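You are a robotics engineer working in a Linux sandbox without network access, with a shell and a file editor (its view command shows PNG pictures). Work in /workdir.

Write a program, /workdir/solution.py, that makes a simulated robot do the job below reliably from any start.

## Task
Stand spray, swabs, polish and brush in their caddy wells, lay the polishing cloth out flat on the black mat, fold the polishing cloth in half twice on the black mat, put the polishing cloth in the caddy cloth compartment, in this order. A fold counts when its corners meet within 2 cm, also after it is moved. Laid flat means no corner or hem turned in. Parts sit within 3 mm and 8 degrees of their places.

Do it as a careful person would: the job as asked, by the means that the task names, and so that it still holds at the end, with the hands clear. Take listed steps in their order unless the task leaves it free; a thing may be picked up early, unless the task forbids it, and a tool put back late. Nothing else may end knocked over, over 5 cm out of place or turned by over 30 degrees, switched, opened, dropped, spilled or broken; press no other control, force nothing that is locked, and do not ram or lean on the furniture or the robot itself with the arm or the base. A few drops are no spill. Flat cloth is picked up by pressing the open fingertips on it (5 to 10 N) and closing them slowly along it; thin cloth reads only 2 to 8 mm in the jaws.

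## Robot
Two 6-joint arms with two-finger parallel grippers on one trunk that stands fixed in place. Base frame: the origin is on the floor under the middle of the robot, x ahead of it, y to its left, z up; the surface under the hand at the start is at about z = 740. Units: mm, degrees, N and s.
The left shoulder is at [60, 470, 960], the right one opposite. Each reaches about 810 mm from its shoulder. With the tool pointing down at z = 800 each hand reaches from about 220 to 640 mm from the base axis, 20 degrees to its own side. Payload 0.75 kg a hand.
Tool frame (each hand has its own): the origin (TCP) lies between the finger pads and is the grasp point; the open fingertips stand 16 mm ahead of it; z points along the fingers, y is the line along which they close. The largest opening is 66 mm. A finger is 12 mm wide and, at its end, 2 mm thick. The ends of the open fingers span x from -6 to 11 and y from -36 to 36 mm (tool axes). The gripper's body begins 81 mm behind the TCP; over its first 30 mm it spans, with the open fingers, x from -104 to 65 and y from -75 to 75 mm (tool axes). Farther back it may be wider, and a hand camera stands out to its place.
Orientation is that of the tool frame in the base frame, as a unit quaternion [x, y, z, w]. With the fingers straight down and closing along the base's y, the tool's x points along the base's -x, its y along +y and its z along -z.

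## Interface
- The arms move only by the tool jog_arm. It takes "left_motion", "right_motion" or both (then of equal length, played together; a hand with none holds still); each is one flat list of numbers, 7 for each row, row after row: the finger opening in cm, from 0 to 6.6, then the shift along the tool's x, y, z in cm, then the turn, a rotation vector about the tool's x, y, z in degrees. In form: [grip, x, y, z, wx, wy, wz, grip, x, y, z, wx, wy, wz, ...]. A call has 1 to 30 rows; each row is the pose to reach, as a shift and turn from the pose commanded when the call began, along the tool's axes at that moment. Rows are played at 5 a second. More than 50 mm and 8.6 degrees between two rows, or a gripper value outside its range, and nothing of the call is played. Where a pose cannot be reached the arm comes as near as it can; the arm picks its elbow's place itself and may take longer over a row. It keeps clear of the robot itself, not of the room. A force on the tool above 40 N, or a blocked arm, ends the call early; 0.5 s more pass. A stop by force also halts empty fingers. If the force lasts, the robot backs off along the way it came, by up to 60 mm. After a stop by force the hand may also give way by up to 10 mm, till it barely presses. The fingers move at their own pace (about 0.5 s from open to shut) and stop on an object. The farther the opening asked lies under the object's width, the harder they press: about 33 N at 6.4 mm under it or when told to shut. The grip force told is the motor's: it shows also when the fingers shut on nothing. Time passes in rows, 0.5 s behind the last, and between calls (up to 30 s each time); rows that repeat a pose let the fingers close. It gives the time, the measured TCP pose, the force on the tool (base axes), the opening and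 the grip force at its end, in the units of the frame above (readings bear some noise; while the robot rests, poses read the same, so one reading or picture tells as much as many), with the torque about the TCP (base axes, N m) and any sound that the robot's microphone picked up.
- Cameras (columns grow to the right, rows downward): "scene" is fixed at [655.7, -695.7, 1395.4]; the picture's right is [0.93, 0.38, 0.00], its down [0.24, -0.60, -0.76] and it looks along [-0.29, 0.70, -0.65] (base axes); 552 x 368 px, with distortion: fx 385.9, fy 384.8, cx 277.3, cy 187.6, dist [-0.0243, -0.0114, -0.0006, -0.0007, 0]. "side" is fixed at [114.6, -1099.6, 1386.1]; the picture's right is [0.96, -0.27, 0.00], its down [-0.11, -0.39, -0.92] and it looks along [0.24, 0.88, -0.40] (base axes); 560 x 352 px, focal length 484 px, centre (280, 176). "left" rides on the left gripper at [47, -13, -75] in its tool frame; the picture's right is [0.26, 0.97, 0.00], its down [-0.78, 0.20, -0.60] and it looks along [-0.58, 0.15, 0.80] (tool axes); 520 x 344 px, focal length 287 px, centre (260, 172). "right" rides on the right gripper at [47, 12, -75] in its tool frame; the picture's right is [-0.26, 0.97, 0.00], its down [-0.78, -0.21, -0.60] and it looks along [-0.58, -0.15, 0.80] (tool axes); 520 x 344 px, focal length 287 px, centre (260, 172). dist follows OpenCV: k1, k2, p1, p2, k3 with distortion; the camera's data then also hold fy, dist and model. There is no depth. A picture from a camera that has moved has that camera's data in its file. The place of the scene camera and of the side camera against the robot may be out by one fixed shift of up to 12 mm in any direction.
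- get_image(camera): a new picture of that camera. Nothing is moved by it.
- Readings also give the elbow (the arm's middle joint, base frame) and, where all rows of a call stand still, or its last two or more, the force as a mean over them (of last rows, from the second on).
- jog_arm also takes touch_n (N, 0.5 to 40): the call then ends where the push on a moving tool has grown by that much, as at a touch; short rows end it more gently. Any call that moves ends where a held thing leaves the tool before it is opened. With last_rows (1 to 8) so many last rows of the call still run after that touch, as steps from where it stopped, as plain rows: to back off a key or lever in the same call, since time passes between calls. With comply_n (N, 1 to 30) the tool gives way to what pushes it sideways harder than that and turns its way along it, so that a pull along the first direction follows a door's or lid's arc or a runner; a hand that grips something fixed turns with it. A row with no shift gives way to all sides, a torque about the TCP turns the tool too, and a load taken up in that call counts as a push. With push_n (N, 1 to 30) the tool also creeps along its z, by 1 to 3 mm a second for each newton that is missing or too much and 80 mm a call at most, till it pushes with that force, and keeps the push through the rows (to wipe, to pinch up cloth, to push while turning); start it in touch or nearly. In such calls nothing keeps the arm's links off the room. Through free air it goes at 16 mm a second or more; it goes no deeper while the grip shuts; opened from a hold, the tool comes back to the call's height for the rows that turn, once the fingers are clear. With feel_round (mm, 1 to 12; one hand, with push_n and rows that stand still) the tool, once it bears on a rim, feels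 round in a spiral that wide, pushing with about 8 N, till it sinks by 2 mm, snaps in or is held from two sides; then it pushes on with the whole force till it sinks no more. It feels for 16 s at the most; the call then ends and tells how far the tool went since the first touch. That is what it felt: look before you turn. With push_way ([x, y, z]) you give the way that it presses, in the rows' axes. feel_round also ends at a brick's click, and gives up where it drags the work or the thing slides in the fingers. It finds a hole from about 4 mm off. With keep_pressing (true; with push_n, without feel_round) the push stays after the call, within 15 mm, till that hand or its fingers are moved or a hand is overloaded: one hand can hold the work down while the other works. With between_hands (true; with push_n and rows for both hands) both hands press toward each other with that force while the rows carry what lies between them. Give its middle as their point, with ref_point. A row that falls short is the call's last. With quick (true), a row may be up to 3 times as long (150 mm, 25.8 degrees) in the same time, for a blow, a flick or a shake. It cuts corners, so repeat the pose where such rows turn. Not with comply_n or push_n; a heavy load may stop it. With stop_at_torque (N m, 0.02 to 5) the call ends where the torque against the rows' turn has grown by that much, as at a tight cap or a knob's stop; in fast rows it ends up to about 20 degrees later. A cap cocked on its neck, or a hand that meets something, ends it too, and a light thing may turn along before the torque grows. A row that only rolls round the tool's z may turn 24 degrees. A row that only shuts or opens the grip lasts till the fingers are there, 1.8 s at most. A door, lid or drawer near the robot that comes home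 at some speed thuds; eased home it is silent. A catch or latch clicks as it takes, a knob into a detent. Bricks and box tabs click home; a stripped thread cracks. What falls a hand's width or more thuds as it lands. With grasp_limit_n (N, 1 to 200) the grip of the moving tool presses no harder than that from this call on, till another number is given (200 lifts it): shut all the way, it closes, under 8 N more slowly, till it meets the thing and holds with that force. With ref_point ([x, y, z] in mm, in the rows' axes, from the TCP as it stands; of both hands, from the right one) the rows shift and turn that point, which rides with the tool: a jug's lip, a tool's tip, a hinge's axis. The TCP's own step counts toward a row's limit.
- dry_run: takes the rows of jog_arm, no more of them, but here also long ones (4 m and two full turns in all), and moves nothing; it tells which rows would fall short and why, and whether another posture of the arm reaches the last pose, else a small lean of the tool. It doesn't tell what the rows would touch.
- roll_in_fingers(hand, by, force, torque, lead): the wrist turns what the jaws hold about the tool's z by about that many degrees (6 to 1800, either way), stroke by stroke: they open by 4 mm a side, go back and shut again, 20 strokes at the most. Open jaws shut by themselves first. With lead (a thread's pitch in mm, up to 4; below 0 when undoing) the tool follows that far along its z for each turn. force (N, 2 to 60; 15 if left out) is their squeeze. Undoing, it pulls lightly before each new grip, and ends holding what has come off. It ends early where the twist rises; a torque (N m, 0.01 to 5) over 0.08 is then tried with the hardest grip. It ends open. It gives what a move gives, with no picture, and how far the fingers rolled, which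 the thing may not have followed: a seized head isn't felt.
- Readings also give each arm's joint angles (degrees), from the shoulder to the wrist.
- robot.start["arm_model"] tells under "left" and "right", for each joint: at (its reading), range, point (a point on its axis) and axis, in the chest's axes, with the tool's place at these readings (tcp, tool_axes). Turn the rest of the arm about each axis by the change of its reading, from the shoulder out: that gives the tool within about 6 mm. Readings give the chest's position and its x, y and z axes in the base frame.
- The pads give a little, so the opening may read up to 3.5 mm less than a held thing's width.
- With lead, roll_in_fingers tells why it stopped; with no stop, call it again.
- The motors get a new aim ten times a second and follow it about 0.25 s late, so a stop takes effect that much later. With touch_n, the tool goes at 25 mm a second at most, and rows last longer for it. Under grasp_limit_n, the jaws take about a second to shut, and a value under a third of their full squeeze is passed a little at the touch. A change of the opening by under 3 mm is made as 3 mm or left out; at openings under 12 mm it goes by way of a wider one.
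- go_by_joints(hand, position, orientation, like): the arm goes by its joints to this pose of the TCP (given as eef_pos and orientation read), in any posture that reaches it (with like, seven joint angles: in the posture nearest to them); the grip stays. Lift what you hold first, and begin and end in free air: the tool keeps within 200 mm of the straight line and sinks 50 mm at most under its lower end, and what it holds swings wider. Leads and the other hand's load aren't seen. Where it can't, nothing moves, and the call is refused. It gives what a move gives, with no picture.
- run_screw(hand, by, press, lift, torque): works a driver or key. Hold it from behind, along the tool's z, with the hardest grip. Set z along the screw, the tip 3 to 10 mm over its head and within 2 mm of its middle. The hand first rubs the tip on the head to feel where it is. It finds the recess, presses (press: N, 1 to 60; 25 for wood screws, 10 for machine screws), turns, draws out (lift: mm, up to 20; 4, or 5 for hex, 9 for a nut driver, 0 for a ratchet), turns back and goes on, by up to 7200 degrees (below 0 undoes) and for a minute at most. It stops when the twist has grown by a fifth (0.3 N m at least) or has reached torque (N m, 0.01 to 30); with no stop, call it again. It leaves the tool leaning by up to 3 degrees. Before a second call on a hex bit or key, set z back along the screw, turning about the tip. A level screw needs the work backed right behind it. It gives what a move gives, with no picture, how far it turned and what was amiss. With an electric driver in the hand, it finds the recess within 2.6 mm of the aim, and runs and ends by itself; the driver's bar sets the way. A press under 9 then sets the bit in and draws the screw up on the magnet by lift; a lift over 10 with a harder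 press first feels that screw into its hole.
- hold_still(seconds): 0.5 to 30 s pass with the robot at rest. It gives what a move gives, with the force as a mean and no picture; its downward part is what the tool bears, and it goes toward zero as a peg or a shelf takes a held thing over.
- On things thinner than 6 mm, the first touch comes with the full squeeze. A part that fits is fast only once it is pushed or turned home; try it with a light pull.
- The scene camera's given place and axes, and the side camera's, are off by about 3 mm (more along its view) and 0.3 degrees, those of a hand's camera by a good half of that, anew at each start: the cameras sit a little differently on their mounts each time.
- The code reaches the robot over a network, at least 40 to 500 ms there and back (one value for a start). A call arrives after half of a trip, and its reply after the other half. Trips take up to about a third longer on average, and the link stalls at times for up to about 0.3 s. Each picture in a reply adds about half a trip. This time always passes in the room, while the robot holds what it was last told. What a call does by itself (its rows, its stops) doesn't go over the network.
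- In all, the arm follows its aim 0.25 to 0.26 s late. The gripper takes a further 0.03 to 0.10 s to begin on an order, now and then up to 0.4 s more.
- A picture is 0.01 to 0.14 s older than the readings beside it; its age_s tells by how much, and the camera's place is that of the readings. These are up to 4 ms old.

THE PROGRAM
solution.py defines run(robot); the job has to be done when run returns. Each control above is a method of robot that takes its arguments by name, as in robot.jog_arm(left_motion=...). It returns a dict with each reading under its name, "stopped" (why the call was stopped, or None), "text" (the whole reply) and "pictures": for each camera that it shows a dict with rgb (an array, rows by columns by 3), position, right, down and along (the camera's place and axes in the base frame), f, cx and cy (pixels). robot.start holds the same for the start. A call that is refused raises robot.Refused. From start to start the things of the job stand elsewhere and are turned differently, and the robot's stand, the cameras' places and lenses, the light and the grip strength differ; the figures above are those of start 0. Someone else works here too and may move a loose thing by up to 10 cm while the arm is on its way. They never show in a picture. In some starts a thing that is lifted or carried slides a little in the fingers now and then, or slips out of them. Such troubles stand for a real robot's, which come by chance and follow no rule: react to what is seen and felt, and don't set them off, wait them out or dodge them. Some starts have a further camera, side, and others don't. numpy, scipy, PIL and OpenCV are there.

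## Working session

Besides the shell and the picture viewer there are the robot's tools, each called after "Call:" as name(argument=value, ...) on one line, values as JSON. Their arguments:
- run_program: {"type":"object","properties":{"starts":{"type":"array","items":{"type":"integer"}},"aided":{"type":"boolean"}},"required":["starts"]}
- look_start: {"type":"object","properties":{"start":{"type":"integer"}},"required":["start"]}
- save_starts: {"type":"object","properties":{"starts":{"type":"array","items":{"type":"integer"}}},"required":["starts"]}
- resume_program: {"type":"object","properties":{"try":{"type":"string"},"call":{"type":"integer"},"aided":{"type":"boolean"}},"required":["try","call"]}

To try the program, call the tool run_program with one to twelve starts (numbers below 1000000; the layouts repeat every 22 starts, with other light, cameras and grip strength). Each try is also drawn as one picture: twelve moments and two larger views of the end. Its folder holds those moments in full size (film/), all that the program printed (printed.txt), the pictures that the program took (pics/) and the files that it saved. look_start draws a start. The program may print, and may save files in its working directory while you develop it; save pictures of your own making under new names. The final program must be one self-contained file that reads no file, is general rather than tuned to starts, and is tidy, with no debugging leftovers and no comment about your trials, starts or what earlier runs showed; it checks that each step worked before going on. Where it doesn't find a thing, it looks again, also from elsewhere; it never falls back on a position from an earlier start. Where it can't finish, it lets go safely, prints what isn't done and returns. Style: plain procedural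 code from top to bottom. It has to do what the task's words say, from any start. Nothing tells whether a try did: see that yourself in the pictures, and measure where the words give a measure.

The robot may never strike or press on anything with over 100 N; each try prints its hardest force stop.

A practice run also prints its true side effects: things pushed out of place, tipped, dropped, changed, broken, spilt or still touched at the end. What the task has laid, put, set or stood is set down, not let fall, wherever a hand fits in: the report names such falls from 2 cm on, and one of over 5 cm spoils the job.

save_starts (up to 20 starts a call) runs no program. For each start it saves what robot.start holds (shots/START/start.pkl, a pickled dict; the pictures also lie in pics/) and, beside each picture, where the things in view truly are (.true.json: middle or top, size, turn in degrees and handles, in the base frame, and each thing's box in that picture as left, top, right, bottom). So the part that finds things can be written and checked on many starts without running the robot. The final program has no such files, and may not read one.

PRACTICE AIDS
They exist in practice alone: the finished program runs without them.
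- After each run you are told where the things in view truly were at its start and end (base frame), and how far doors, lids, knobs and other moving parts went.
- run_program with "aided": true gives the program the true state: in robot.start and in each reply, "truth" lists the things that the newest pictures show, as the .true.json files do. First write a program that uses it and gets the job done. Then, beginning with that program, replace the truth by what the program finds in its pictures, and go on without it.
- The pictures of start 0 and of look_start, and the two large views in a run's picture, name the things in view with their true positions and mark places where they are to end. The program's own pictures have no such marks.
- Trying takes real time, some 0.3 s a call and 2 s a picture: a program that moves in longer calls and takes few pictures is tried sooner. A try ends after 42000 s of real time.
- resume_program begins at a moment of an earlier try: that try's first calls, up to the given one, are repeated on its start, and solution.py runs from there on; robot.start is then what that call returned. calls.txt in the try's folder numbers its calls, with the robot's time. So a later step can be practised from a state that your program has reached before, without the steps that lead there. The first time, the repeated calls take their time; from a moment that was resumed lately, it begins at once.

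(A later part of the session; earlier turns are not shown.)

```bash
cd /workdir; cat dev/sum.py | head -50; python3 dev/sum.py runs/044_* | cut -c1-220
```

```text
"""sum.py rundirs: one line per cloth step (env X = more line kinds)"""
import sys,re,os
for d in sorted(sys.argv[1:],key=lambda d:(d.split('_')[0],int(d.split('start')[-1].strip('/')))):
    L=open(d+'/dbg.txt').read().split('\n')
    v=[l[l.index('{'):].replace("'",'').replace(': ','=').replace(', ',',') for l in L if '] variant' in l]
    out=f"== {d[5:]} {v[0] if v else ''} {L[-2]} {L[-4][-60:] if 'Error' in L[-4] or 'Unfin' in L[-4] else ''}"; on=False
    for l in L:
        l=re.sub(r'np\.float64\(([-\d.]+)\)',r'\1',l)
        if '] SEE ' in l: on=True; out+='\n '+l[1:l.index(' ')]+' '+l[l.index('SEE')+4:l.index('|')+1]
        elif on and l.startswith('[') and '] ' in l:
            w=l[l.index(']')+2:].strip()
            if w.startswith('REPLY'):
                w='LOST'+re.search(r'\((\w)',w)[1] if 'held thing left' in w else 'OOR' if 'out of reach' in w else w[6:50]
                if not out.endswith(w+';'): out+=' '+w+';'
            elif w.startswith('corners'): pass
            elif w.split()[0] in ('shut','thick','TRY')+tuple(os.environ.get('X','').split()) or (w.startswith('shifts') and 'None' in w):
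                out+=' '+w.replace(', ',',').replace('  ',' ')[:110]+';'
            elif w.startswith('wiped'): out+=' '+w[:7]+';'
    print(out)
== 044_start371 {steps=16,depth=26,far=50,how=press,weight=2,extra=4} real 2723 
 91 - s0.34 181x269 S138,265,184,133 d29,9,21,6 h39 o0.35 D146,174,86,218,261,113 top44 | TRY uncurl 50 -49 (-46,11,1); shifts {'right': None}; TRY after (-46,11,1);
 108 uncurl s0.34 181x269 S140,265,186,132 d29,9,20,7 h40 o0.35 D146,174,86,218,261,113 top44 | shut [2.5];
 146 pull s0.46 208x275 S81,226,182,274 d85,4,16,9 h16 o0.46 D124,185,85,271,254,178 top43 | shut [2.5,2.5];
 196 spread s0.77 293x299 S281,285,186,298 d6,12,6,4 h12 o0.78 D138,281,280,288,401,275 top23 | LOSTr; shut [2.3,2.3];
 248 turn s0.94 294x302 S257,292,279,296 d8,10,12,5 h7 o0.93 D274,256,292,297,410,382 top28 | LOSTl; shut [2.1,1.8];
 299 spread s0.96 293x301 S273,291,277,297 d8,6,7,8 h6 o0.96 D272,273,290,298,405,396 top14 |
 338 draw s0.98 304x300 S290,282,290,297 d7,4,4,6 h6 o0.99 D287,289,281,298,410,407 top15 |
 379 iron s0.99 302x303 S291,296,293,294 d4,4,2,0 h4 o0.98 D288,289,295,295,406,421 top7 | shut [1.6,1.8]; OOR;
 423 fold1 s0.50 151x304 S137,299,143,299 d2,4,9,2 h2 o0.51 D6,6,295,298,293,300 top14 (2,146,8)(3,-149,3)(-4,-148,1)(-1,151,5) | LOSTl; shut 3.00 D5,6,295,297,292,299 top19; TRY tip 38 [50,74,97,120] D6,5,284,288,283,28
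 527 fold2 s0.27 160x153 S148,141,158,145 d3,5,8,5 h1 o0.27 D12,8,11,5,16,6 top21 (-8,5,1)(0,0,7)(5,-5,2)(3,0,1) | shut [3.0];
 565 stow s0.27 159x159 S145,150,156,139 d7,2,9,7 h2 o0.27 D10,6,13,8,18,6 top24 (-6,8,5)(0,-3,10)(4,-7,6)(2,1,5) |
== 044_start372 {steps=16,depth=26,far=50,how=press,weight=2,extra=4} real 2071 
 87 - s0.31 172x274 S129,236,69,241 d66,8,26,3 h38 o0.34 D123,180,82,209,262,89 top41 | TRY uncurl 42 -58 (-51,20,1); TRY after (-27,-39,1);
 116 uncurl s0.31 186x272 S138,261,40,233 d81,10,25,5 h37 o0.33 D187,180,82,210,262,145 top41 | shut [2.2];
 155 pull s0.52 254x279 S102,216,241,287 d29,3,17,21 h19 o0.52 D198,191,82,290,265,225 top38 | shut [2.8,2.5];
 204 spread s0.96 296x301 S275,287,283,296 d8,7,4,4 h3 o0.95 D283,274,287,297,414,392 top12 |
 243 draw s0.99 302x300 S291,290,290,295 d7,4,3,2 h3 o0.99 D292,289,292,295,419,407 top7 |
 284 iron s0.98 299x307 S290,296,295,294 d2,2,1,1 h3 o0.98 D293,289,295,294,408,420 top6 | shut [2.5,2.2];
 328 fold1 s0.49 151x303 S138,299,144,293 d1,8,5,2 h6 o0.50 D3,4,297,298,297,298 top15 (4,148,1)(-1,-149,3)(-4,-149,1)(1,150,1) | shut 2.50 D3,4,296,298,295,298 top18; shut 2.80 D3,4,294,296,293,296 top21; shut 4.20 D3,3
 460 fold2 s0.27 167x156 S140,145,164,140 d5,11,7,8 h3 o0.27 D18,18,6,4,19,18 top22 (-10,2,3)(-7,5,8)(9,-3,5)(8,-3,1) | shut [0.0,2.2]; TRY put back [0.0,2.2] D20,25,8,6,19,27 top27; OOR; TRY unfold True 12.50 125 miss;
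 497 miss s0.27 162x156 S142,146,157,142 d7,10,5,7 h2 o0.27 D20,15,7,5,19,18 top20 | shut [2.0];
 533 stow s0.27 164x164 S134,160,149,131 d14,4,18,4 h4 o0.27 D19,19,20,13,30,19 top30 (-5,15,7)(-10,-4,13)(7,-12,11)(8,1,6) |
== 044_start374 {steps=16,depth=26,far=50,how=press,weight=2,extra=4} real 1703 
 87 - s0.30 200x253 S175,203,205,95 d39,6,140,67 h53 o0.31 D153,139,93,232,223,123 top49 | shut [4.4];
 123 pull s0.62 283x294 S295,63,266,291 d20,6,11,26 h25 o0.61 D266,204,98,293,296,266 top38 | shut [4.4,2.7];
 172 spread s0.96 295x299 S271,288,277,294 d10,6,4,15 h8 o0.95 D275,268,290,296,408,391 top14 |
 211 draw s0.98 303x301 S288,282,285,293 d11,4,3,11 h8 o0.98 D282,287,282,295,416,394 top11 |
 253 iron s1.00 303x301 S286,294,295,297 d8,3,3,3 h2 o1.00 D294,285,295,297,415,413 top8 | shut [3.1,3.1];
 297 fold1 s0.51 153x304 S143,296,147,299 d3,6,5,3 h2 o0.51 D3,8,295,298,301,292 top11 (3,150,2)(0,-146,4)(-6,-151,1)(3,147,1) | shut 3.10 D3,8,295,296,299,292 top19; TRY tip 39 [45,72,98,125] D3,6,290,291,294,287 top39;
 400 fold2 s0.27 158x154 S148,144,155,146 d4,6,6,3 h1 o0.27 D9,10,7,3,9,11 top15 (-3,3,1)(-5,1,8)(4,-2,4)(4,-2,1) | shut [3.7];
 436 stow s0.26 158x155 S144,151,151,141 d9,4,6,3 h2 o0.26 D7,9,8,3,9,9 top21 (-2,5,5)(-4,0,12)(4,-3,8)(3,-2,5) |
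== 044_start379 {steps=16,depth=26,far=50,how=press,weight=2,extra=4} real 2966 
 129 - s0.34 198x276 S140,274,211,129 d69,1,26,3485 h44 o0.36 D184,181,92,248,271,147 top43 | TRY uncurl 44 -8 (-50,-6,1); TRY after (-17,-25,1);
 158 uncurl s0.30 183x278 S130,277,19,266 d73,1,32,3 h43 o0.32 D199,181,92,218,271,145 top41 | shut [2.5];
 197 pull s0.45 209x281 S117,222,179,285 d28,4,5,17 h70 o0.46 D149,205,92,291,283,194 top48 | shut [2.2,1.9];
 246 spread s0.95 297x298 S274,289,281,295 d9,6,1,7 h4 o0.94 D278,274,289,296,412,391 top16 |
 284 draw s0.99 300x304 S289,293,292,294 d7,4,1,5 h4 o1.00 D291,288,293,294,418,407 top7 |
 325 iron s0.98 303x302 S289,298,296,291 d3,3,3,1 h4 o0.98 D294,289,296,293,408,421 top7 |
 367 iron s0.98 305x299 S295,295,291,296 d2,2,1,1 h4 o0.98 D289,295,295,297,423,409 top10 | shut [1.6,1.6]; OOR;
 410 fold1 s0.51 151x306 S141,299,148,297 d3,7,3,1 h1 o0.52 D7,7,297,299,302,294 top12 (5,151,5)(-1,-147,5)(-5,-152,1)(0,148,1) | shut 2.50 D5,6,296,298,300,293 top18; shut 3.10 D4,7,295,298,300,293 top17; TRY tip 35 [56
 521 slip s0.43 159x269 S144,233,151,266 d7,1,1,9 h14 o0.43 D4,8,224,233,231,226 top41 |
 553 straighten s0.51 154x303 S147,298,149,296 d2,4,3,2 h3 o0.51 D3,5,296,298,297,296 top7 | shut 4.70 D3,6,294,297,296,295 top19; TRY tip 33 [62,83,104,125] D3,6,278,280,280,278 top37;
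 661 fold2 s0.26 160x153 S150,145,153,145 d2,8,2,4 h1 o0.26 D9,7,9,6,10,10 top16 (-6,1,1)(-1,1,9)(5,1,5)(3,-4,1) |
== 044_start382 {steps=16,depth=26,far=50,how=press,weight=2,extra=4} real 1858 
 84 - s0.33 186x275 S137,233,201,127 d66,13,28,3 h41 o0.33 D146,174,79,235,252,125 top48 | shut [2.1];
 122 pull s0.55 252x290 S276,65,236,287 d24,11,4,28 h16 o0.54 D202,205,78,292,268,236 top37 | shut [2.3,2.1];
 172 spread s0.94 292x301 S267,287,284,297 d6,6,3,5 h5 o0.94 D284,268,288,297,408,395 top13 |
 210 draw s0.99 301x301 S288,289,291,294 d5,5,2,4 h3 o0.97 D291,288,290,295,418,406 top9 |
 251 iron s0.99 303x301 S288,295,295,295 d4,3,2,1 h4 o0.98 D295,288,296,295,412,419 top7 | shut [1.8,1.6];
 295 fold1 s0.50 150x303 S140,298,142,299 d2,4,6,1 h2 o0.51 D5,3,297,298,296,298 top12 (5,148,1)(-1,-149,3)(-4,-148,1)(0,150,1) | shut 3.10 D3,3,295,296,295,297 top17; TRY tip 36 [67,86,104,123] D4,3,288,289,287,291 top3
 398 fold2 s0.26 157x157 S150,140,150,142 d3,13,5,4 h3 o0.26 D13,10,8,11,7,17 top24 (-4,1,1)(-5,6,7)(4,2,2)(4,-9,4) | shut [2.6];
 436 stow s0.25 154x150 S143,140,151,132 d9,5,3,6 h2 o0.25 D12,8,5,9,6,14 top23 (-4,2,6)(-4,4,11)(2,1,6)(5,-8,8) |
== 044_start386 {steps=16,depth=26,far=50,how=press,weight=2,extra=4} real 2653 
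 89 - s0.32 218x238 S194,73,247,211 d16,193,5,34 h57 o0.32 D179,150,91,231,236,139 top43 | shut [2.5];
 127 pull s0.46 222x283 S86,236,178,286 d30,4,15,32 h28 o0.46 D138,189,89,287,266,186 top43 | shut [2.2,1.7];
 176 spread s0.96 297x300 S273,294,282,297 d10,2,4,5 h5 o0.94 D283,264,289,296,412,389 top13 |
 215 draw s0.98 303x300 S290,286,291,295 d9,3,1,3 h4 o0.98 D290,283,287,295,416,401 top9 |
 256 iron s0.98 311x301 S295,297,293,293 d3,2,2,1 h5 o0.98 D293,288,295,293,407,419 top8 | shut [2.0,2.2];
 299 fold1 s0.51 153x305 S143,299,147,299 d2,5,5,2 h2 o0.52 D3,10,297,297,295,299 top11 (4,147,3)(-2,-150,11)(-5,-148,1)(2,150,1) | shut 2.80 D4,11,295,297,294,298 top19; shut 2.80 D3,11,294,296,293,297 top15; shut 9.20 
 430 fold2 s0.27 165x160 S139,150,161,137 d10,8,7,5 h2 o0.27 D14,19,19,10,21,20 top23 (-7,8,2)(-7,-5,17)(8,-7,5)(6,4,4) | LOSTl; shut [2.0,3.1]; TRY unfold True 12.50 138 spread;
 481 unfold s0.38 281x180 S202,179,252,123 d10,8,40,2 h22 o0.38 D245,16,261,55,276,42 top25 | shut [0.0,2.5]; TRY put back [0.0,2.5] D256,15,257,48,272,44 top27; TRY unfold True 12.50 128 miss;
 518 miss s0.39 188x283 S186,252,129,207 d4,39,2,12 h23 o0.39 D246,11,279,64,283,54 top20 | LOSTr; thick [7.8,1.7]; shut [7.8,1.7]; TRY put back [7.8,1.7] D233,13,286,77,292,66 top23; OOR; TRY unfold True 12.50 246 miss;
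 557 miss s0.37 179x270 S143,259,99,226 d12,50,0,11 h23 o0.37 D195,15,252,80,262,66 top26 | shut [3.4,2.2]; TRY unfold True 25.00 194 spread;
 606 spread s0.38 198x264 S154,180,196,219 d0,16,9,44 h31 o0.38 D215,17,248,69,264,59 top28 |
== 044_start388 {steps=16,depth=26,far=50,how=press,weight=2,extra=4} real 2479 
 95 - s0.31 178x256 S160,237,72,214 d39,21,4,5 h46 o0.32 D105,173,96,208,269,69 top47 | TRY uncurl 75 -71 (-24,-27,1); shifts {'right': None}; TRY after (-24,-27,1);
 112 uncurl s0.31 180x255 S165,236,72,211 d38,24,4,4 h48 o0.32 D105,173,96,208,269,69 top47 | shut [2.3];
 151 pull s0.51 266x230 S224,129,249,228 d6,13,5,19 h18 o0.51 D201,213,103,193,271,228 top37 | shut [3.0,2.3];
 197 turn s0.69 255x277 S243,269,222,220 d4,8,17,4 h20 o0.68 D217,217,164,229,273,308 top25 | shut [2.3,2.3];
 247 spread s0.81 300x266 S288,262,294,214 d4,6,1,11 h5 o0.81 D266,288,161,231,302,368 top18 | shut [3.0,2.3];
 298 turn s0.90 278x302 S256,283,266,291 d5,3,19,5 h5 o0.89 D253,256,291,259,392,354 top25 | shut [1.9,2.7];
 348 spread s0.95 289x304 S276,284,257,292 d8,8,23,9 h5 o0.94 D247,276,293,261,402,357 top21 |
 387 draw s0.97 298x301 S291,284,272,294 d4,7,13,9 h7 o0.96 D260,290,294,258,410,366 top22 | LOSTr; shut [2.3,2.3];
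 439 turn s0.82 254x305 S230,290,217,285 d7,16,7,31 h4 o0.81 D182,198,278,262,358,299 top23 | shut [3.0,2.7]; LOSTr;
 491 spread s0.87 289x304 S254,301,258,240 d14,12,5,34 h14 o0.87 D252,254,294,199,361,338 top26 |
 520 draw s0.94 299x298 S284,288,279,251 d5,9,8,30 h7 o0.93 D239,285,288,247,384,361 top16 | shut [3.0,2.7];
 566 turn s0.80 248x302 S229,285,242,299 d6,1,9,2 h6 o0.78 D197,178,293,262,341,327 top17 |
== 044_start393 {steps=16,depth=26,far=70,how=press,weight=1.2,extra=10} real 2478 
 88 - s0.34 181x269 S140,266,185,132 d29,8,17,6 h41 o0.35 D146,174,86,218,261,113 top44 | TRY uncurl 60 -35 (-48,21,1); shifts {'right': None}; TRY after (-48,21,1);
 105 uncurl s0.34 181x269 S142,266,186,129 d29,9,19,5 h40 o0.35 D146,174,86,218,261,113 top44 | shut [2.1];
 143 pull s0.46 209x274 S87,220,180,275 d94,4,15,8 h16 o0.46 D121,185,85,267,255,172 top43 | shut [4.2,2.7];
 193 spread s0.84 281x300 S271,280,225,295 d8,8,8,5 h5 o0.84 D190,275,280,285,398,325 top18 |
 232 draw s0.98 300x302 S287,292,262,290 d9,4,6,30 h4 o0.97 D249,286,292,272,412,363 top15 | shut [2.1,3.3];
 278 turn s0.88 277x296 S267,293,240,289 d4,2,29,3 h4 o0.87 D215,248,291,266,382,339 top25 | shut [2.7,2.7];
 328 spread s0.95 290x304 S274,291,274,295 d7,6,6,9 h7 o0.94 D270,272,296,286,406,389 top17 |
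 367 draw s0.98 302x300 S291,285,285,295 d6,3,2,10 h10 o0.96 D282,290,295,273,411,395 top17 | shut [3.0,3.3];
 417 spread s0.95 288x301 S277,295,276,294 d3,4,5,3 h6 o0.95 D273,276,294,287,409,392 top17 |
 456 draw s1.00 302x301 S292,293,289,295 d3,3,3,7 h6 o0.98 D285,292,296,284,416,402 top17 | shut [2.1,1.2]; OOR;
 501 fold1 s0.52 159x312 S153,298,137,299 d5,16,9,1 h5 o0.53 D11,35,296,288,285,299 top19 (5,144,1)(-21,-151,1)(13,-141,1)(2,148,11) | shut [2.1,2.4]; TRY unfold False 25.00 270 turn;
 552 turn s0.51 175x298 S143,289,125,289 d29,4,12,1 h24 o0.52 D41,158,152,286,246,181 top27 | shut [4.5,2.4];
 602 spread s0.49 152x311 S140,295,114,300 d4,16,9,21 h6 o0.49 D23,31,291,283,306,268 top20 |
== 044_start394 {steps=16,depth=26,far=70,how=press,weight=1.2,extra=10} real 2783 
 86 - s0.31 171x274 S132,273,33,239 d63,10,27,2 h36 o0.34 D123,180,82,209,262,90 top41 | TRY uncurl 61 -40 (-48,33,1); shifts {'right': None}; TRY after (-48,33,1);
 103 uncurl s0.31 171x276 S133,274,36,236 d62,9,26,1 h36 o0.34 D123,180,82,209,262,90 top41 | shut [2.2];
 141 pull s0.57 254x283 S164,181,241,253 d10,1,4,58 h19 o0.57 D163,211,83,261,269,205 top35 | shut [2.1,1.6];
 191 spread s0.92 287x304 S276,288,238,291 d9,7,5,29 h3 o0.92 D234,274,289,269,412,338 top18 |
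 229 draw s0.97 300x301 S290,288,266,291 d5,4,2,25 h5 o0.97 D258,289,288,270,418,360 top10 | shut [2.2,2.5];
 280 turn s0.72 264x279 S250,276,151,277 d5,4,43,33 h42 o0.72 D146,228,280,259,319,332 top35 | shut [1.9,2.4];
 331 spread s0.92 286x303 S283,299,253,291 d2,3,18,2 h15 o0.92 D245,281,290,277,400,372 top21 |
 369 draw s0.97 299x302 S292,279,271,297 d5,4,9,8 h9 o0.96 D262,291,297,263,410,374 top21 | shut [2.1,2.2];
 420 turn s0.81 249x300 S236,297,232,296 d3,5,7,6 h5 o0.82 D191,194,286,284,349,338 top15 | shut [3.6,1.9];
 471 spread s0.84 257x307 S248,297,248,295 d2,6,5,3 h9 o0.85 D229,226,295,288,376,363 top23 |
 500 draw s0.89 275x301 S266,285,258,299 d3,5,3,6 h5 o0.90 D240,241,284,288,379,368 top12 | LOSTr; shut [2.9,2.2];
 552 turn s0.64 199x307 S183,297,173,298 d3,6,21,6 h9 o0.63 D142,123,295,277,323,306 top24 | shut [2.7,3.0];
 603 spread s0.82 257x302 S247,293,215,297 d5,9,9,5 h4 o0.82 D186,225,287,284,353,350 top22 |
== 044_start395 {steps=16,depth=26,far=50,how=press,weight=2,extra=4} real 2510 
 88 - s0.30 168x274 S124,242,61,231 d45,8,125,2 h39 o0.32 D118,179,88,206,255,56 top43 | TRY uncurl 30 -65 (-57,11,1); TRY after (-23,-35,1);
 117 uncurl s0.30 194x244 S191,235,63,210 d25,48,24,26 h38 o0.30 D174,179,88,195,255,100 top37 | shut [2.0];
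 156 pull s0.53 249x275 S93,229,231,285 d21,2,29,25 h10 o0.52 D187,168,86,291,254,185 top46 | shut [1.7,2.4];
 206 spread s0.97 296x301 S278,291,285,295 d9,5,3,4 h3 o0.97 D284,277,292,295,413,398 top12 |
 245 draw s1.00 303x301 S290,289,291,295 d9,3,3,4 h3 o0.99 D291,289,288,295,417,406 top7 |
 287 iron s1.00 304x302 S290,297,297,296 d4,2,2,0 h2 o0.99 D296,290,296,295,412,422 top7 | shut [2.4,1.7];
 331 fold1 s0.51 154x302 S143,299,148,296 d1,6,3,4 h2 o0.51 D2,7,296,297,297,296 top12 (2,148,3)(2,-148,4)(-5,-149,1)(1,149,1) | shut 2.70 D3,7,295,296,295,296 top20; shut 2.70 D3,4,294,296,294,296 top15; shut 3.40 D3,4,
 464 fold2 s0.28 160x166 S141,158,155,143 d7,5,9,5 h1 o0.27 D15,9,18,15,25,13 top18 (-11,9,2)(0,-4,10)(7,-9,6)(4,5,1) | shut [2.4,2.0]; TRY unfold True 12.50 148 spread;
 514 unfold s0.37 276x177 S171,141,268,163 d1,27,21,7 h8 o0.37 D243,56,260,44,208,19 top30 | LOSTl; shut [3.4,3.7]; TRY unfold True 12.50 127 spread;
 565 unfold s0.37 281x169 S174,138,258,163 d2,37,13,17 h14 o0.37 D219,69,255,48,191,39 top29 |
== 044_start415 {steps=16,depth=26,far=40,how=pinch,weight=2,extra=20} real 2261 
 92 - s0.34 183x269 S140,266,185,130 d35,9,20,15 h40 o0.35 D146,174,86,218,261,113 top44 | TRY uncurl 50 -49 (-62,11,1); shifts {'right': None}; TRY after (-62,11,1);
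 109 uncurl s0.34 184x267 S146,265,29,248 d84,10,6,2 h40 o0.35 D146,174,86,218,261,113 top44 | shut [3.6];
 148 pull s0.53 253x272 S132,186,207,277 d30,11,17,52 h19 o0.53 D163,194,84,248,256,201 top39 | shut [2.7,2.4];
 198 spread s0.93 289x302 S280,288,243,289 d6,8,5,28 h4 o0.92 D237,278,291,255,412,331 top15 |
 237 draw s0.98 301x303 S292,290,258,295 d4,4,3,29 h3 o0.97 D255,291,290,264,420,354 top9 | shut [2.1,2.4];
 283 turn s0.87 264x312 S255,307,255,293 d3,2,6,3 h9 o0.85 D236,226,291,281,379,355 top23 | shut [2.7,2.7];
 334 spread s0.91 288x304 S285,290,250,293 d4,3,15,2 h11 o0.90 D246,284,290,277,397,378 top23 |
 372 draw s0.98 302x303 S289,289,268,299 d3,6,17,6 h7 o0.97 D271,292,296,268,416,380 top18 |
 414 iron s0.97 301x302 S292,298,263,294 d2,3,18,2 h4 o0.96 D266,292,293,280,405,395 top17 |
 456 iron s0.96 303x304 S285,302,268,293 d2,4,19,1 h5 o0.95 D272,287,293,282,422,379 top17 | shut [2.4,2.4];
 507 turn s0.82 249x304 S234,297,231,299 d2,1,12,8 h3 o0.81 D193,191,292,287,354,341 top14 | shut [2.4,2.7];
 557 spread s0.81 259x307 S251,299,225,293 d5,3,1,2 h6 o0.81 D197,237,295,290,382,345 top23 |
 596 draw s0.90 284x302 S272,291,266,295 d1,6,1,4 h8 o0.89 D236,263,288,293,395,370 top13 |
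== 044_start416 {steps=16,depth=26,far=40,how=pinch,weight=2,extra=20} real 1667 
 87 - s0.31 171x276 S128,274,35,239 d63,9,26,2 h38 o0.34 D123,180,82,209,262,89 top41 | TRY uncurl 58 -54 (-65,24,1); shut [2.0]; TRY lifted (-69,-23,1); TRY after (-37,-30,2);
 125 uncurl s0.29 183x253 S180,245,57,215 d25,26,1,48 h29 o0.30 D182,184,82,186,266,137 top39 | shut [2.5];
 163 pull s0.52 250x283 S90,226,242,288 d36,5,18,19 h19 o0.51 D198,189,82,291,264,223 top39 | shut [2.3,2.0];
 213 spread s0.96 295x301 S281,286,281,296 d8,7,3,2 h4 o0.97 D279,280,286,296,413,394 top12 |
 244 iron s1.01 301x303 S287,294,296,298 d6,5,2,2 h2 o1.00 D295,287,294,298,416,415 top7 | shut [1.8,1.9]; OOR;
 288 fold1 s0.51 150x305 S143,295,145,302 d2,5,4,1 h1 o0.51 D3,9,293,297,298,292 top12 (3,148,2)(2,-145,4)(-5,-150,1)(0,147,1) | shut 3.40 D2,7,294,296,297,293 top18; TRY tip 41 [39,66,93,120] D1,7,286,291,290,286 top39;
 388 fold2 s0.27 162x154 S149,137,156,143 d4,13,6,5 h1 o0.26 D16,12,7,1,15,14 top18 (-9,2,3)(-4,4,8)(6,-3,5)(7,-4,4) | shut [3.4];
 425 stow s0.26 159x154 S142,151,143,143 d4,1,13,7 h4 o0.26 D17,9,10,2,18,9 top26 (-7,8,7)(-3,0,12)(5,-5,9)(5,-3,7) |
```

```bash
cd /workdir && cat dev/walks.py; python3 dev/walks.py runs/04[0-4]_* runs/039_* 2>&1 | cut -c1-230
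```

```text
"""walks.py rundirs: one line per fold-2 attempt"""
import sys,re
for d in sorted(sys.argv[1:],key=lambda d:(d.split('_')[0],int(d.split('start')[-1].strip('/')))):
    L=[re.sub(r'np\.float64\(([-\d.]+)\)',r'\1',l) for l in open(d+'/dbg.txt').read().split('\n')]
    v=[l[l.index('{'):].replace("'",'').replace(': ','=').replace(', ',',') for l in L if '] variant' in l]
    out=None
    for l in L:
        if '] ' not in l: continue
        w=l[l.index(']')+2:].strip()
        D=re.search(r'D(\d+),(\d+),(\d+),(\d+),(\d+),(\d+) top(\d+)',w)
        if w.startswith('SEE'):
            if out and ' tip' in out: print(out+' => '+w.split()[1]+' '+w.split()[3]+' '+(D[0]+w[D.end():w.index('|')] if D else ''))
            out=f"{d[5:8]}_{d.split('start')[-1]}@{l[1:l.index(' ')]} {v[0][1:-1] if v else ''} h{D[1]},{D[2]}" if D else None
        elif out and w.startswith('shut'): out+=' L'+w[5:9]
        elif out and (w.startswith('TRY tip') or w.startswith('lifted')) and D: out+=f' tip {D[3]}/{D[4]}'
        elif out and w.startswith('step') and D: out+=(' tip' if ' tip' not in out else '')+f" {float(re.search(r'[0-9]+[.][0-9]+',w)[0]):.1f}:{int(D[4])-int(D[3]):+d}"
        elif out and w.startswith('half') and D: out+=f' [{D[3]} t{D[7]}]'
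        elif out and w.startswith('lay') and D: out+=f' t{D[7]}'
039_110@297 first=35.0,count=3,h=12,lift=8 h4,4 tip 284/289 3.2:+7 3.6:+8 5.3:+14 [232 t38] t40 => fold2 162x157 D17,11,12,5,21,10 top24 (-10,7,2)(-2,0,9)(7,-6,4)(5,-1,1) 
039_111@301 first=60.0,count=3,h=12,lift=8 h5,5 tip 280/283 3.6:+12 6.5:+15 1.9:+14 => miss 160x291 D2,13,274,288,287,275 top26 
039_114@299 first=60.0,count=4,h=12,lift=8 h4,4 tip 274/277 4.3:+16 5.3:+16 3.3:+15 2.0:+13 => miss 158x294 D46,94,262,284,245,291 top31 
039_115@333 first=60.0,count=4,h=15,lift=12 h7,5 tip 277/278 3.4:+3 3.1:+5 3.7:+5 3.7:+6 [214 t48] t46 => fold2 160x155 D11,7,12,4,13,9 top13 (-7,3,1)(0,1,11)(3,-3,6)(4,-1,2) 
039_116@302 first=35.0,count=3,h=9,lift=5 h5,5 tip 289/292 3.2:+3 3.5:+7 4.0:+21 [224 t39] t49 => fold2 165x154 D20,17,7,1,21,17 top26 (-10,7,3)(-5,4,9)(8,-6,2)(7,-5,1) 
039_118@298 first=60.0,count=3,h=9,lift=5 h3,3 tip 276/278 4.4:+44 3.3:+60 3.0:+68 [177 t42] t46 => fold2 168x172 D49,28,70,4,48,25 top26 (-34,25,2)(15,-26,4)(10,2,4)(8,-2,3) 
039_120@377 first=35.0,count=4,h=9,lift=5 h4,8 tip 272/274 2.0:+4 3.1:+4 3.5:+3 0.0:+3 => miss 160x298 D3,7,289,294,294,289 top26 
039_121@246 first=60.0,count=4,h=9,lift=5 h4,7 tip 279/281 4.3:+3 4.3:+11 2.5:+2 1.9:+4 => miss 160x280 D41,95,246,255,220,270 top40 
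039_122@299 first=35.0,count=3,h=15,lift=12 h4,11 tip 282/283 3.2:+5 3.2:+5 3.5:+8 [233 t43] t40 => fold2 161x158 D10,13,13,5,9,16 top19 (-5,0,1)(-3,5,14)(4,0,4)(4,-5,3) 
039_126@301 first=60.0,count=3,h=15,lift=12 h5,5 tip 267/270 4.7:+7 3.1:+6 2.0:+7 => miss 154x273 D41,119,254,269,235,275 top40 
039_128@301 first=35.0,count=4,h=15,lift=12 h3,11 tip 285/290 3.7:+6 3.2:+3 3.4:+3 3.9:+4 [239 t39] t33 => fold2 158x160 D9,11,9,1,9,12 top20 (-4,0,1)(-2,7,7)(3,-3,5)(3,-4,4) 
040_132@299 redo=1,redo1=0,h=15 h8,7 L3.40 tip 288/289 3.4:+4 3.1:+5 3.6:+6 3.9:-5 [221 t43] t37 => fold2 159x160 D4,9,9,4,4,12 top18 (-1,-2,1)(-4,6,5)(3,0,3)(2,-4,2) 
040_132@641 redo=1,redo1=0,h=15 h4,3 L2.50 tip 284/282 3.1:-5 4.2:-12 4.5:-28 5.0:-37 [217 t45] t42 => fold2 162x157 D13,30,24,13,24,20 top25 (12,3,8)(0,-17,1)(-10,12,3)(-1,3,7) 
040_134@248 redo=1,redo1=0,h=17 h2,13 L3.40 tip 276/277 4.6:+0 3.4:+3 3.8:+2 3.8:+1 [214 t48] t50 => fold2 158x157 D14,14,15,8,22,8 top26 (-12,4,2)(3,6,4)(7,-8,2)(1,-2,2) 
040_135@621 redo=0,redo1=1,h=15 h5,16 L1.90 tip 288/292 3.3:+24 3.3:+28 7.0:+37 3.7:+46 [224 t41] t44 => fold2 174x162 D26,41,13,3,27,40 top28 (-8,7,1)(-19,15,2)(14,-11,3)(12,-11,1) 
040_139@344 redo=1,redo1=0,h=17 h3,5 L3.00 tip 284/285 3.3:+5 3.0:+8 3.0:+9 4.0:+8 [214 t47] t45 => fold2 160x155 D10,9,6,6,12,11 top16 (-6,1,3)(-2,3,8)(6,0,4)(3,-4,1) 
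040_139@865 redo=1,redo1=0,h=17 h3,5 L4.60 tip 283/290 3.0:+14 3.0:+14 4.0:+12 5.0:+11 [216 t43] t44 => fold2 151x169 D13,15,43,33,34,46 top24 (11,15,10)(-22,-11,1)(-8,-12,1)(19,9,2) 
040_141@298 redo=1,redo1=0,h=15 h5,8 L2.00 tip 287/294 3.1:+34 3.1:+33 3.4:+49 2.1:+48 3.5:+49 3.3:+43 4.5:+58 4.8:+58 [188 t43] t43 => fold2 167x164 D32,32,13,17,29,40 top31 (-15,1,1)(-15,12,9)(15,2,1)(14,-15,1) 
040_143@613 redo=0,redo1=1,h=17 h31,5 L2.80 tip 291/280 9.4:-11 9.2:-13 9.1:-16 2.2:-22 6.0:-22 6.0:-24 4.6:-22 0.2:-23 => slip 156x275 D33,4,271,248,267,251 top36 
040_145@340 redo=1,redo1=0,h=15 h6,10 L3.50 tip 282/285 3.2:+5 3.8:+9 3.2:+0 4.2:+1 [220 t44] t40 => fold2 158x154 D7,7,7,4,8,9 top14 (-3,2,1)(-3,1,8)(4,-1,5)(2,-3,1) 
040_145@707 redo=1,redo1=0,h=15 h6,7 L3.20 tip 286/288 3.2:-3 3.8:-21 9.3:-21 6.7:-22 [234 t44] t43 => fold2 171x160 D14,35,29,6,13,40 top28 (3,7,4)(18,-19,1)(-10,4,1)(-11,9,4) 
040_146@298 redo=1,redo1=0,h=17 h6,8 L4.00 tip 283/287 3.3:+9 3.3:+10 3.6:+12 4.0:+8 [211 t46] t46 => fold2 161x153 D17,12,16,3,19,14 top20 (-11,3,2)(-1,0,14)(7,-2,4)(5,-1,1) 
040_146@754 redo=1,redo1=0,h=17 h8,2 L3.30 tip 285/278 3.6:-11 3.0:-17 6.3:-16 7.9:-20 [237 t46] t40 => fold2 162x165 D7,23,12,33,34,11 top18 (10,-7,1)(2,2,2)(-19,13,1)(7,-7,8) 
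040_149@316 redo=1,redo1=0,h=17 h3,7 L3.80 tip 283/287 3.8:+7 3.6:+9 2.9:+7 4.0:+9 [232 t41] t35 => fold2 163x157 D13,13,10,4,10,18 top18 (-6,0,1)(-6,5,10)(4,-1,3)(7,-5,2) 
040_149@650 redo=1,redo1=0,h=17 h5,3 L2.70 tip 287/283 3.8:-8 5.2:-14 5.7:-18 3.8:-12 [228 t45] t44 => fold2 173x173 D9,17,34,42,51,25 top18 (19,-14,1)(-7,9,1)(-23,15,1)(11,-9,3) 
042_596@247 off=-8 h3,14 L3.50 tip 277/278 3.8:+2 3.5:+4 3.8:+3 3.8:+3 [205 t49] t54 => fold2 158x154 D4,12,8,13,17,8 top24 (-5,4,1)(3,4,4)(6,-8,2)(-4,0,2) 
042_605@299 off=-8 h4,4 L3.10 tip 264/266 3.2:+2 2.9:+2 3.1:+3 3.8:+4 [196 t51] t50 => fold2 157x158 D5,6,8,6,5,10 top26 (-3,-1,1)(0,4,7)(2,2,2)(1,-5,2) 
042_618@300 off=-8,again=36.0 h5,3 L2.70 tip 287/290 2.9:+15 3.6:+22 7.0:+28 => slip 156x285 D11,19,255,282,272,266 top26 
042_627@309 off=-8,again=36.0 h8,7 L3.40 tip 264/267 3.2:+4 3.8:+4 3.4:+7 3.7:+10 [206 t48] t49 => fold2 154x154 D16,7,13,3,14,10 top19 (-10,4,2)(2,3,8)(3,-2,3)(4,-5,2) 
042_662@300 off=-8,least=0.7,spoil=1,deeper=-4.0,cross=-0.8 h6,5 L2.70 tip 290/291 3.0:+8 3.8:+9 4.3:+13 2.4:+12 => slip 157x278 D11,5,237,248,238,247 top34 
042_671@260 off=-8,least=0.7,spoil=1,deeper=-4.0,cross=-0.8 h5,12 L2.00 tip 274/290 3.1:+39 3.1:+39 8.5:+42 => slip 154x292 D14,26,250,288,276,262 top30 
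042_684@300 spoil=1 h5,3 L2.90 tip 287/291 3.2:+4 2.9:+6 3.6:+6 6.1:+9 => slip 162x272 D12,5,213,227,216,224 top39 
042_693@302 spoil=1 h4,7 L3.60 tip 280/283 4.6:+4 3.4:+6 3.0:+7 3.9:+7 => slip 159x275 D3,6,231,238,235,234 top40 
042_693@449 spoil=1 h7,5 L3.80 tip 273/274 3.3:+2 3.9:+2 3.2:+2 4.2:+2 [244 t44] t34 => fold2 160x158 D11,11,10,8,11,16 top15 (-5,-3,2)(-5,5,8)(5,3,3)(6,-5,1) 
042_706@300 spoil=1,deeper=-4.0,cross=-0.8 h5,5 L4.70 tip 289/290 3.1:+3 3.6:+5 3.2:+6 4.1:+5 => slip 158x256 D11,4,218,227,217,228 top38 
042_715@301 spoil=1,deeper=-4.0,cross=-0.8 h6,5 L3.00 tip 281/285 4.1:+7 3.7:+9 3.3:+2 3.7:+3 => slip 159x267 D2,5,220,221,222,219 top22 
043_728@248 back=0,line=0 h8,5 L2.00 tip 274/280 3.1:+25 3.1:+43 3.4:+51 0.0:+54 => slip 157x290 D40,18,232,284,250,267 top33 
043_737@248 back=0,line=20 h5,5 L3.50 tip 267/271 4.7:+5 3.5:+3 3.9:+6 4.7:+5 => slip 161x270 D5,6,228,235,231,232 top40 
043_737@369 back=0,line=20 h3,5 L3.50 tip 277/279 4.7:+5 4.3:+4 3.1:+0 5.1:+1 => slip 158x261 D2,5,223,224,225,223 top35 
043_737@493 back=0,line=20 h2,5 L2.70 L3.90 tip 283/284 4.3:+3 3.1:+4 3.1:+5 3.9:+2 [221 t44] t43 => fold2 158x155 D18,7,12,21,12,21 top16 (-5,5,1)(2,4,11)(7,4,5)(-4,-14,1) 
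043_750@259 back=10,line=0 h4,6 L2.20 tip 278/286 3.8:+29 2.9:+33 4.8:+38 3.2:+42 => slip 170x273 D23,19,180,221,199,202 top36 
043_759@250 back=10,line=20 h2,7 L2.20 tip 276/291 3.5:+30 2.5:+37 6.2:+43 => slip 158x290 D21,21,247,287,267,267 top31 
043_759@368 back=10,line=20 h17,17 L2.50 L2.00 L3.20 tip 244/275 4.0:+27 3.5:+26 4.2:+45 5.5:+38 => slip 157x266 D28,15,225,264,239,250 top39 
043_772@250 back=16,line=0 h1,5 L1.90 tip 271/292 2.7:+55 2.6:+92 4.1:+115 0.0:+132 => slip 165x302 D78,60,164,295,224,238 top36 
043_781@252 back=16,line=20 h4,9 L2.60 tip 262/264 5.6:+1 => slip 162x262 D3,7,249,250,254,246 top34 
044_371@423 steps=16,depth=26,far=50,how=press,weight=2,extra=4 h6,6 L3.00 tip 284/288 3.2:+9 3.7:+7 3.2:+11 3.9:+6 [217 t44] t45 => fold2 160x153 D12,8,11,5,16,6 top21 (-8,5,1)(0,0,7)(5,-5,2)(3,0,1) 
044_372@328 steps=16,depth=26,far=50,how=press,weight=2,extra=4 h3,4 L2.50 L2.80 L4.20 tip 288/291 4.2:+12 4.2:+21 3.1:+26 3.4:+27 [222 t48] t39 => fold2 167x156 D18,18,6,4,19,18 top22 (-10,2,3)(-7,5,8)(9,-3,5)(8,-3,1) 
044_374@297 steps=16,depth=26,far=50,how=press,weight=2,extra=4 h3,8 L3.10 tip 290/291 3.1:+4 3.7:+5 4.1:+7 4.8:+6 [227 t44] t38 => fold2 158x154 D9,10,7,3,9,11 top15 (-3,3,1)(-5,1,8)(4,-2,4)(4,-2,1) 
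044_379@410 steps=16,depth=26,far=50,how=press,weight=2,extra=4 h7,7 L2.50 L3.10 tip 288/290 3.7:+6 2.8:+5 4.0:+6 5.6:+10 => slip 159x269 D4,8,224,233,231,226 top41 
044_379@553 steps=16,depth=26,far=50,how=press,weight=2,extra=4 h3,5 L4.70 tip 278/280 4.0:+5 3.7:+5 3.7:+3 3.7:+3 [217 t47] t43 => fold2 160x153 D9,7,9,6,10,10 top16 (-6,1,1)(-1,1,9)(5,1,5)(3,-4,1) 
044_382@295 steps=16,depth=26,far=50,how=press,weight=2,extra=4 h5,3 L3.10 tip 288/289 3.1:+2 3.4:+4 3.6:-1 3.9:+2 [215 t43] t45 => fold2 157x157 D13,10,8,11,7,17 top24 (-4,1,1)(-5,6,7)(4,2,2)(4,-9,4) 
044_386@299 steps=16,depth=26,far=50,how=press,weight=2,extra=4 h3,10 L2.80 L2.80 L9.20 tip 279/282 2.8:+11 3.4:+14 3.6:+15 3.9:+13 [216 t48] t41 => fold2 165x160 D14,19,19,10,21,20 top23 (-7,8,2)(-7,-5,17)(8,-7,5)(6,4,4) 
044_395@331 steps=16,depth=26,far=50,how=press,weight=2,extra=4 h2,7 L2.70 L2.70 L3.40 tip 279/282 3.4:+5 3.1:+11 3.1:+8 3.4:+8 [214 t46] t41 => fold2 160x166 D15,9,18,15,25,13 top18 (-11,9,2)(0,-4,10)(7,-9,6)(4,5,1) 
044_416@288 steps=16,depth=26,far=40,how=pinch,weight=2,extra=20 h3,9 L3.40 tip 286/291 3.8:+13 3.4:+18 3.8:+12 4.2:+5 [215 t46] t47 => fold2 162x154 D16,12,7,1,15,14 top18 (-9,2,3)(-4,4,8)(6,-3,5)(7,-4,4) 
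```

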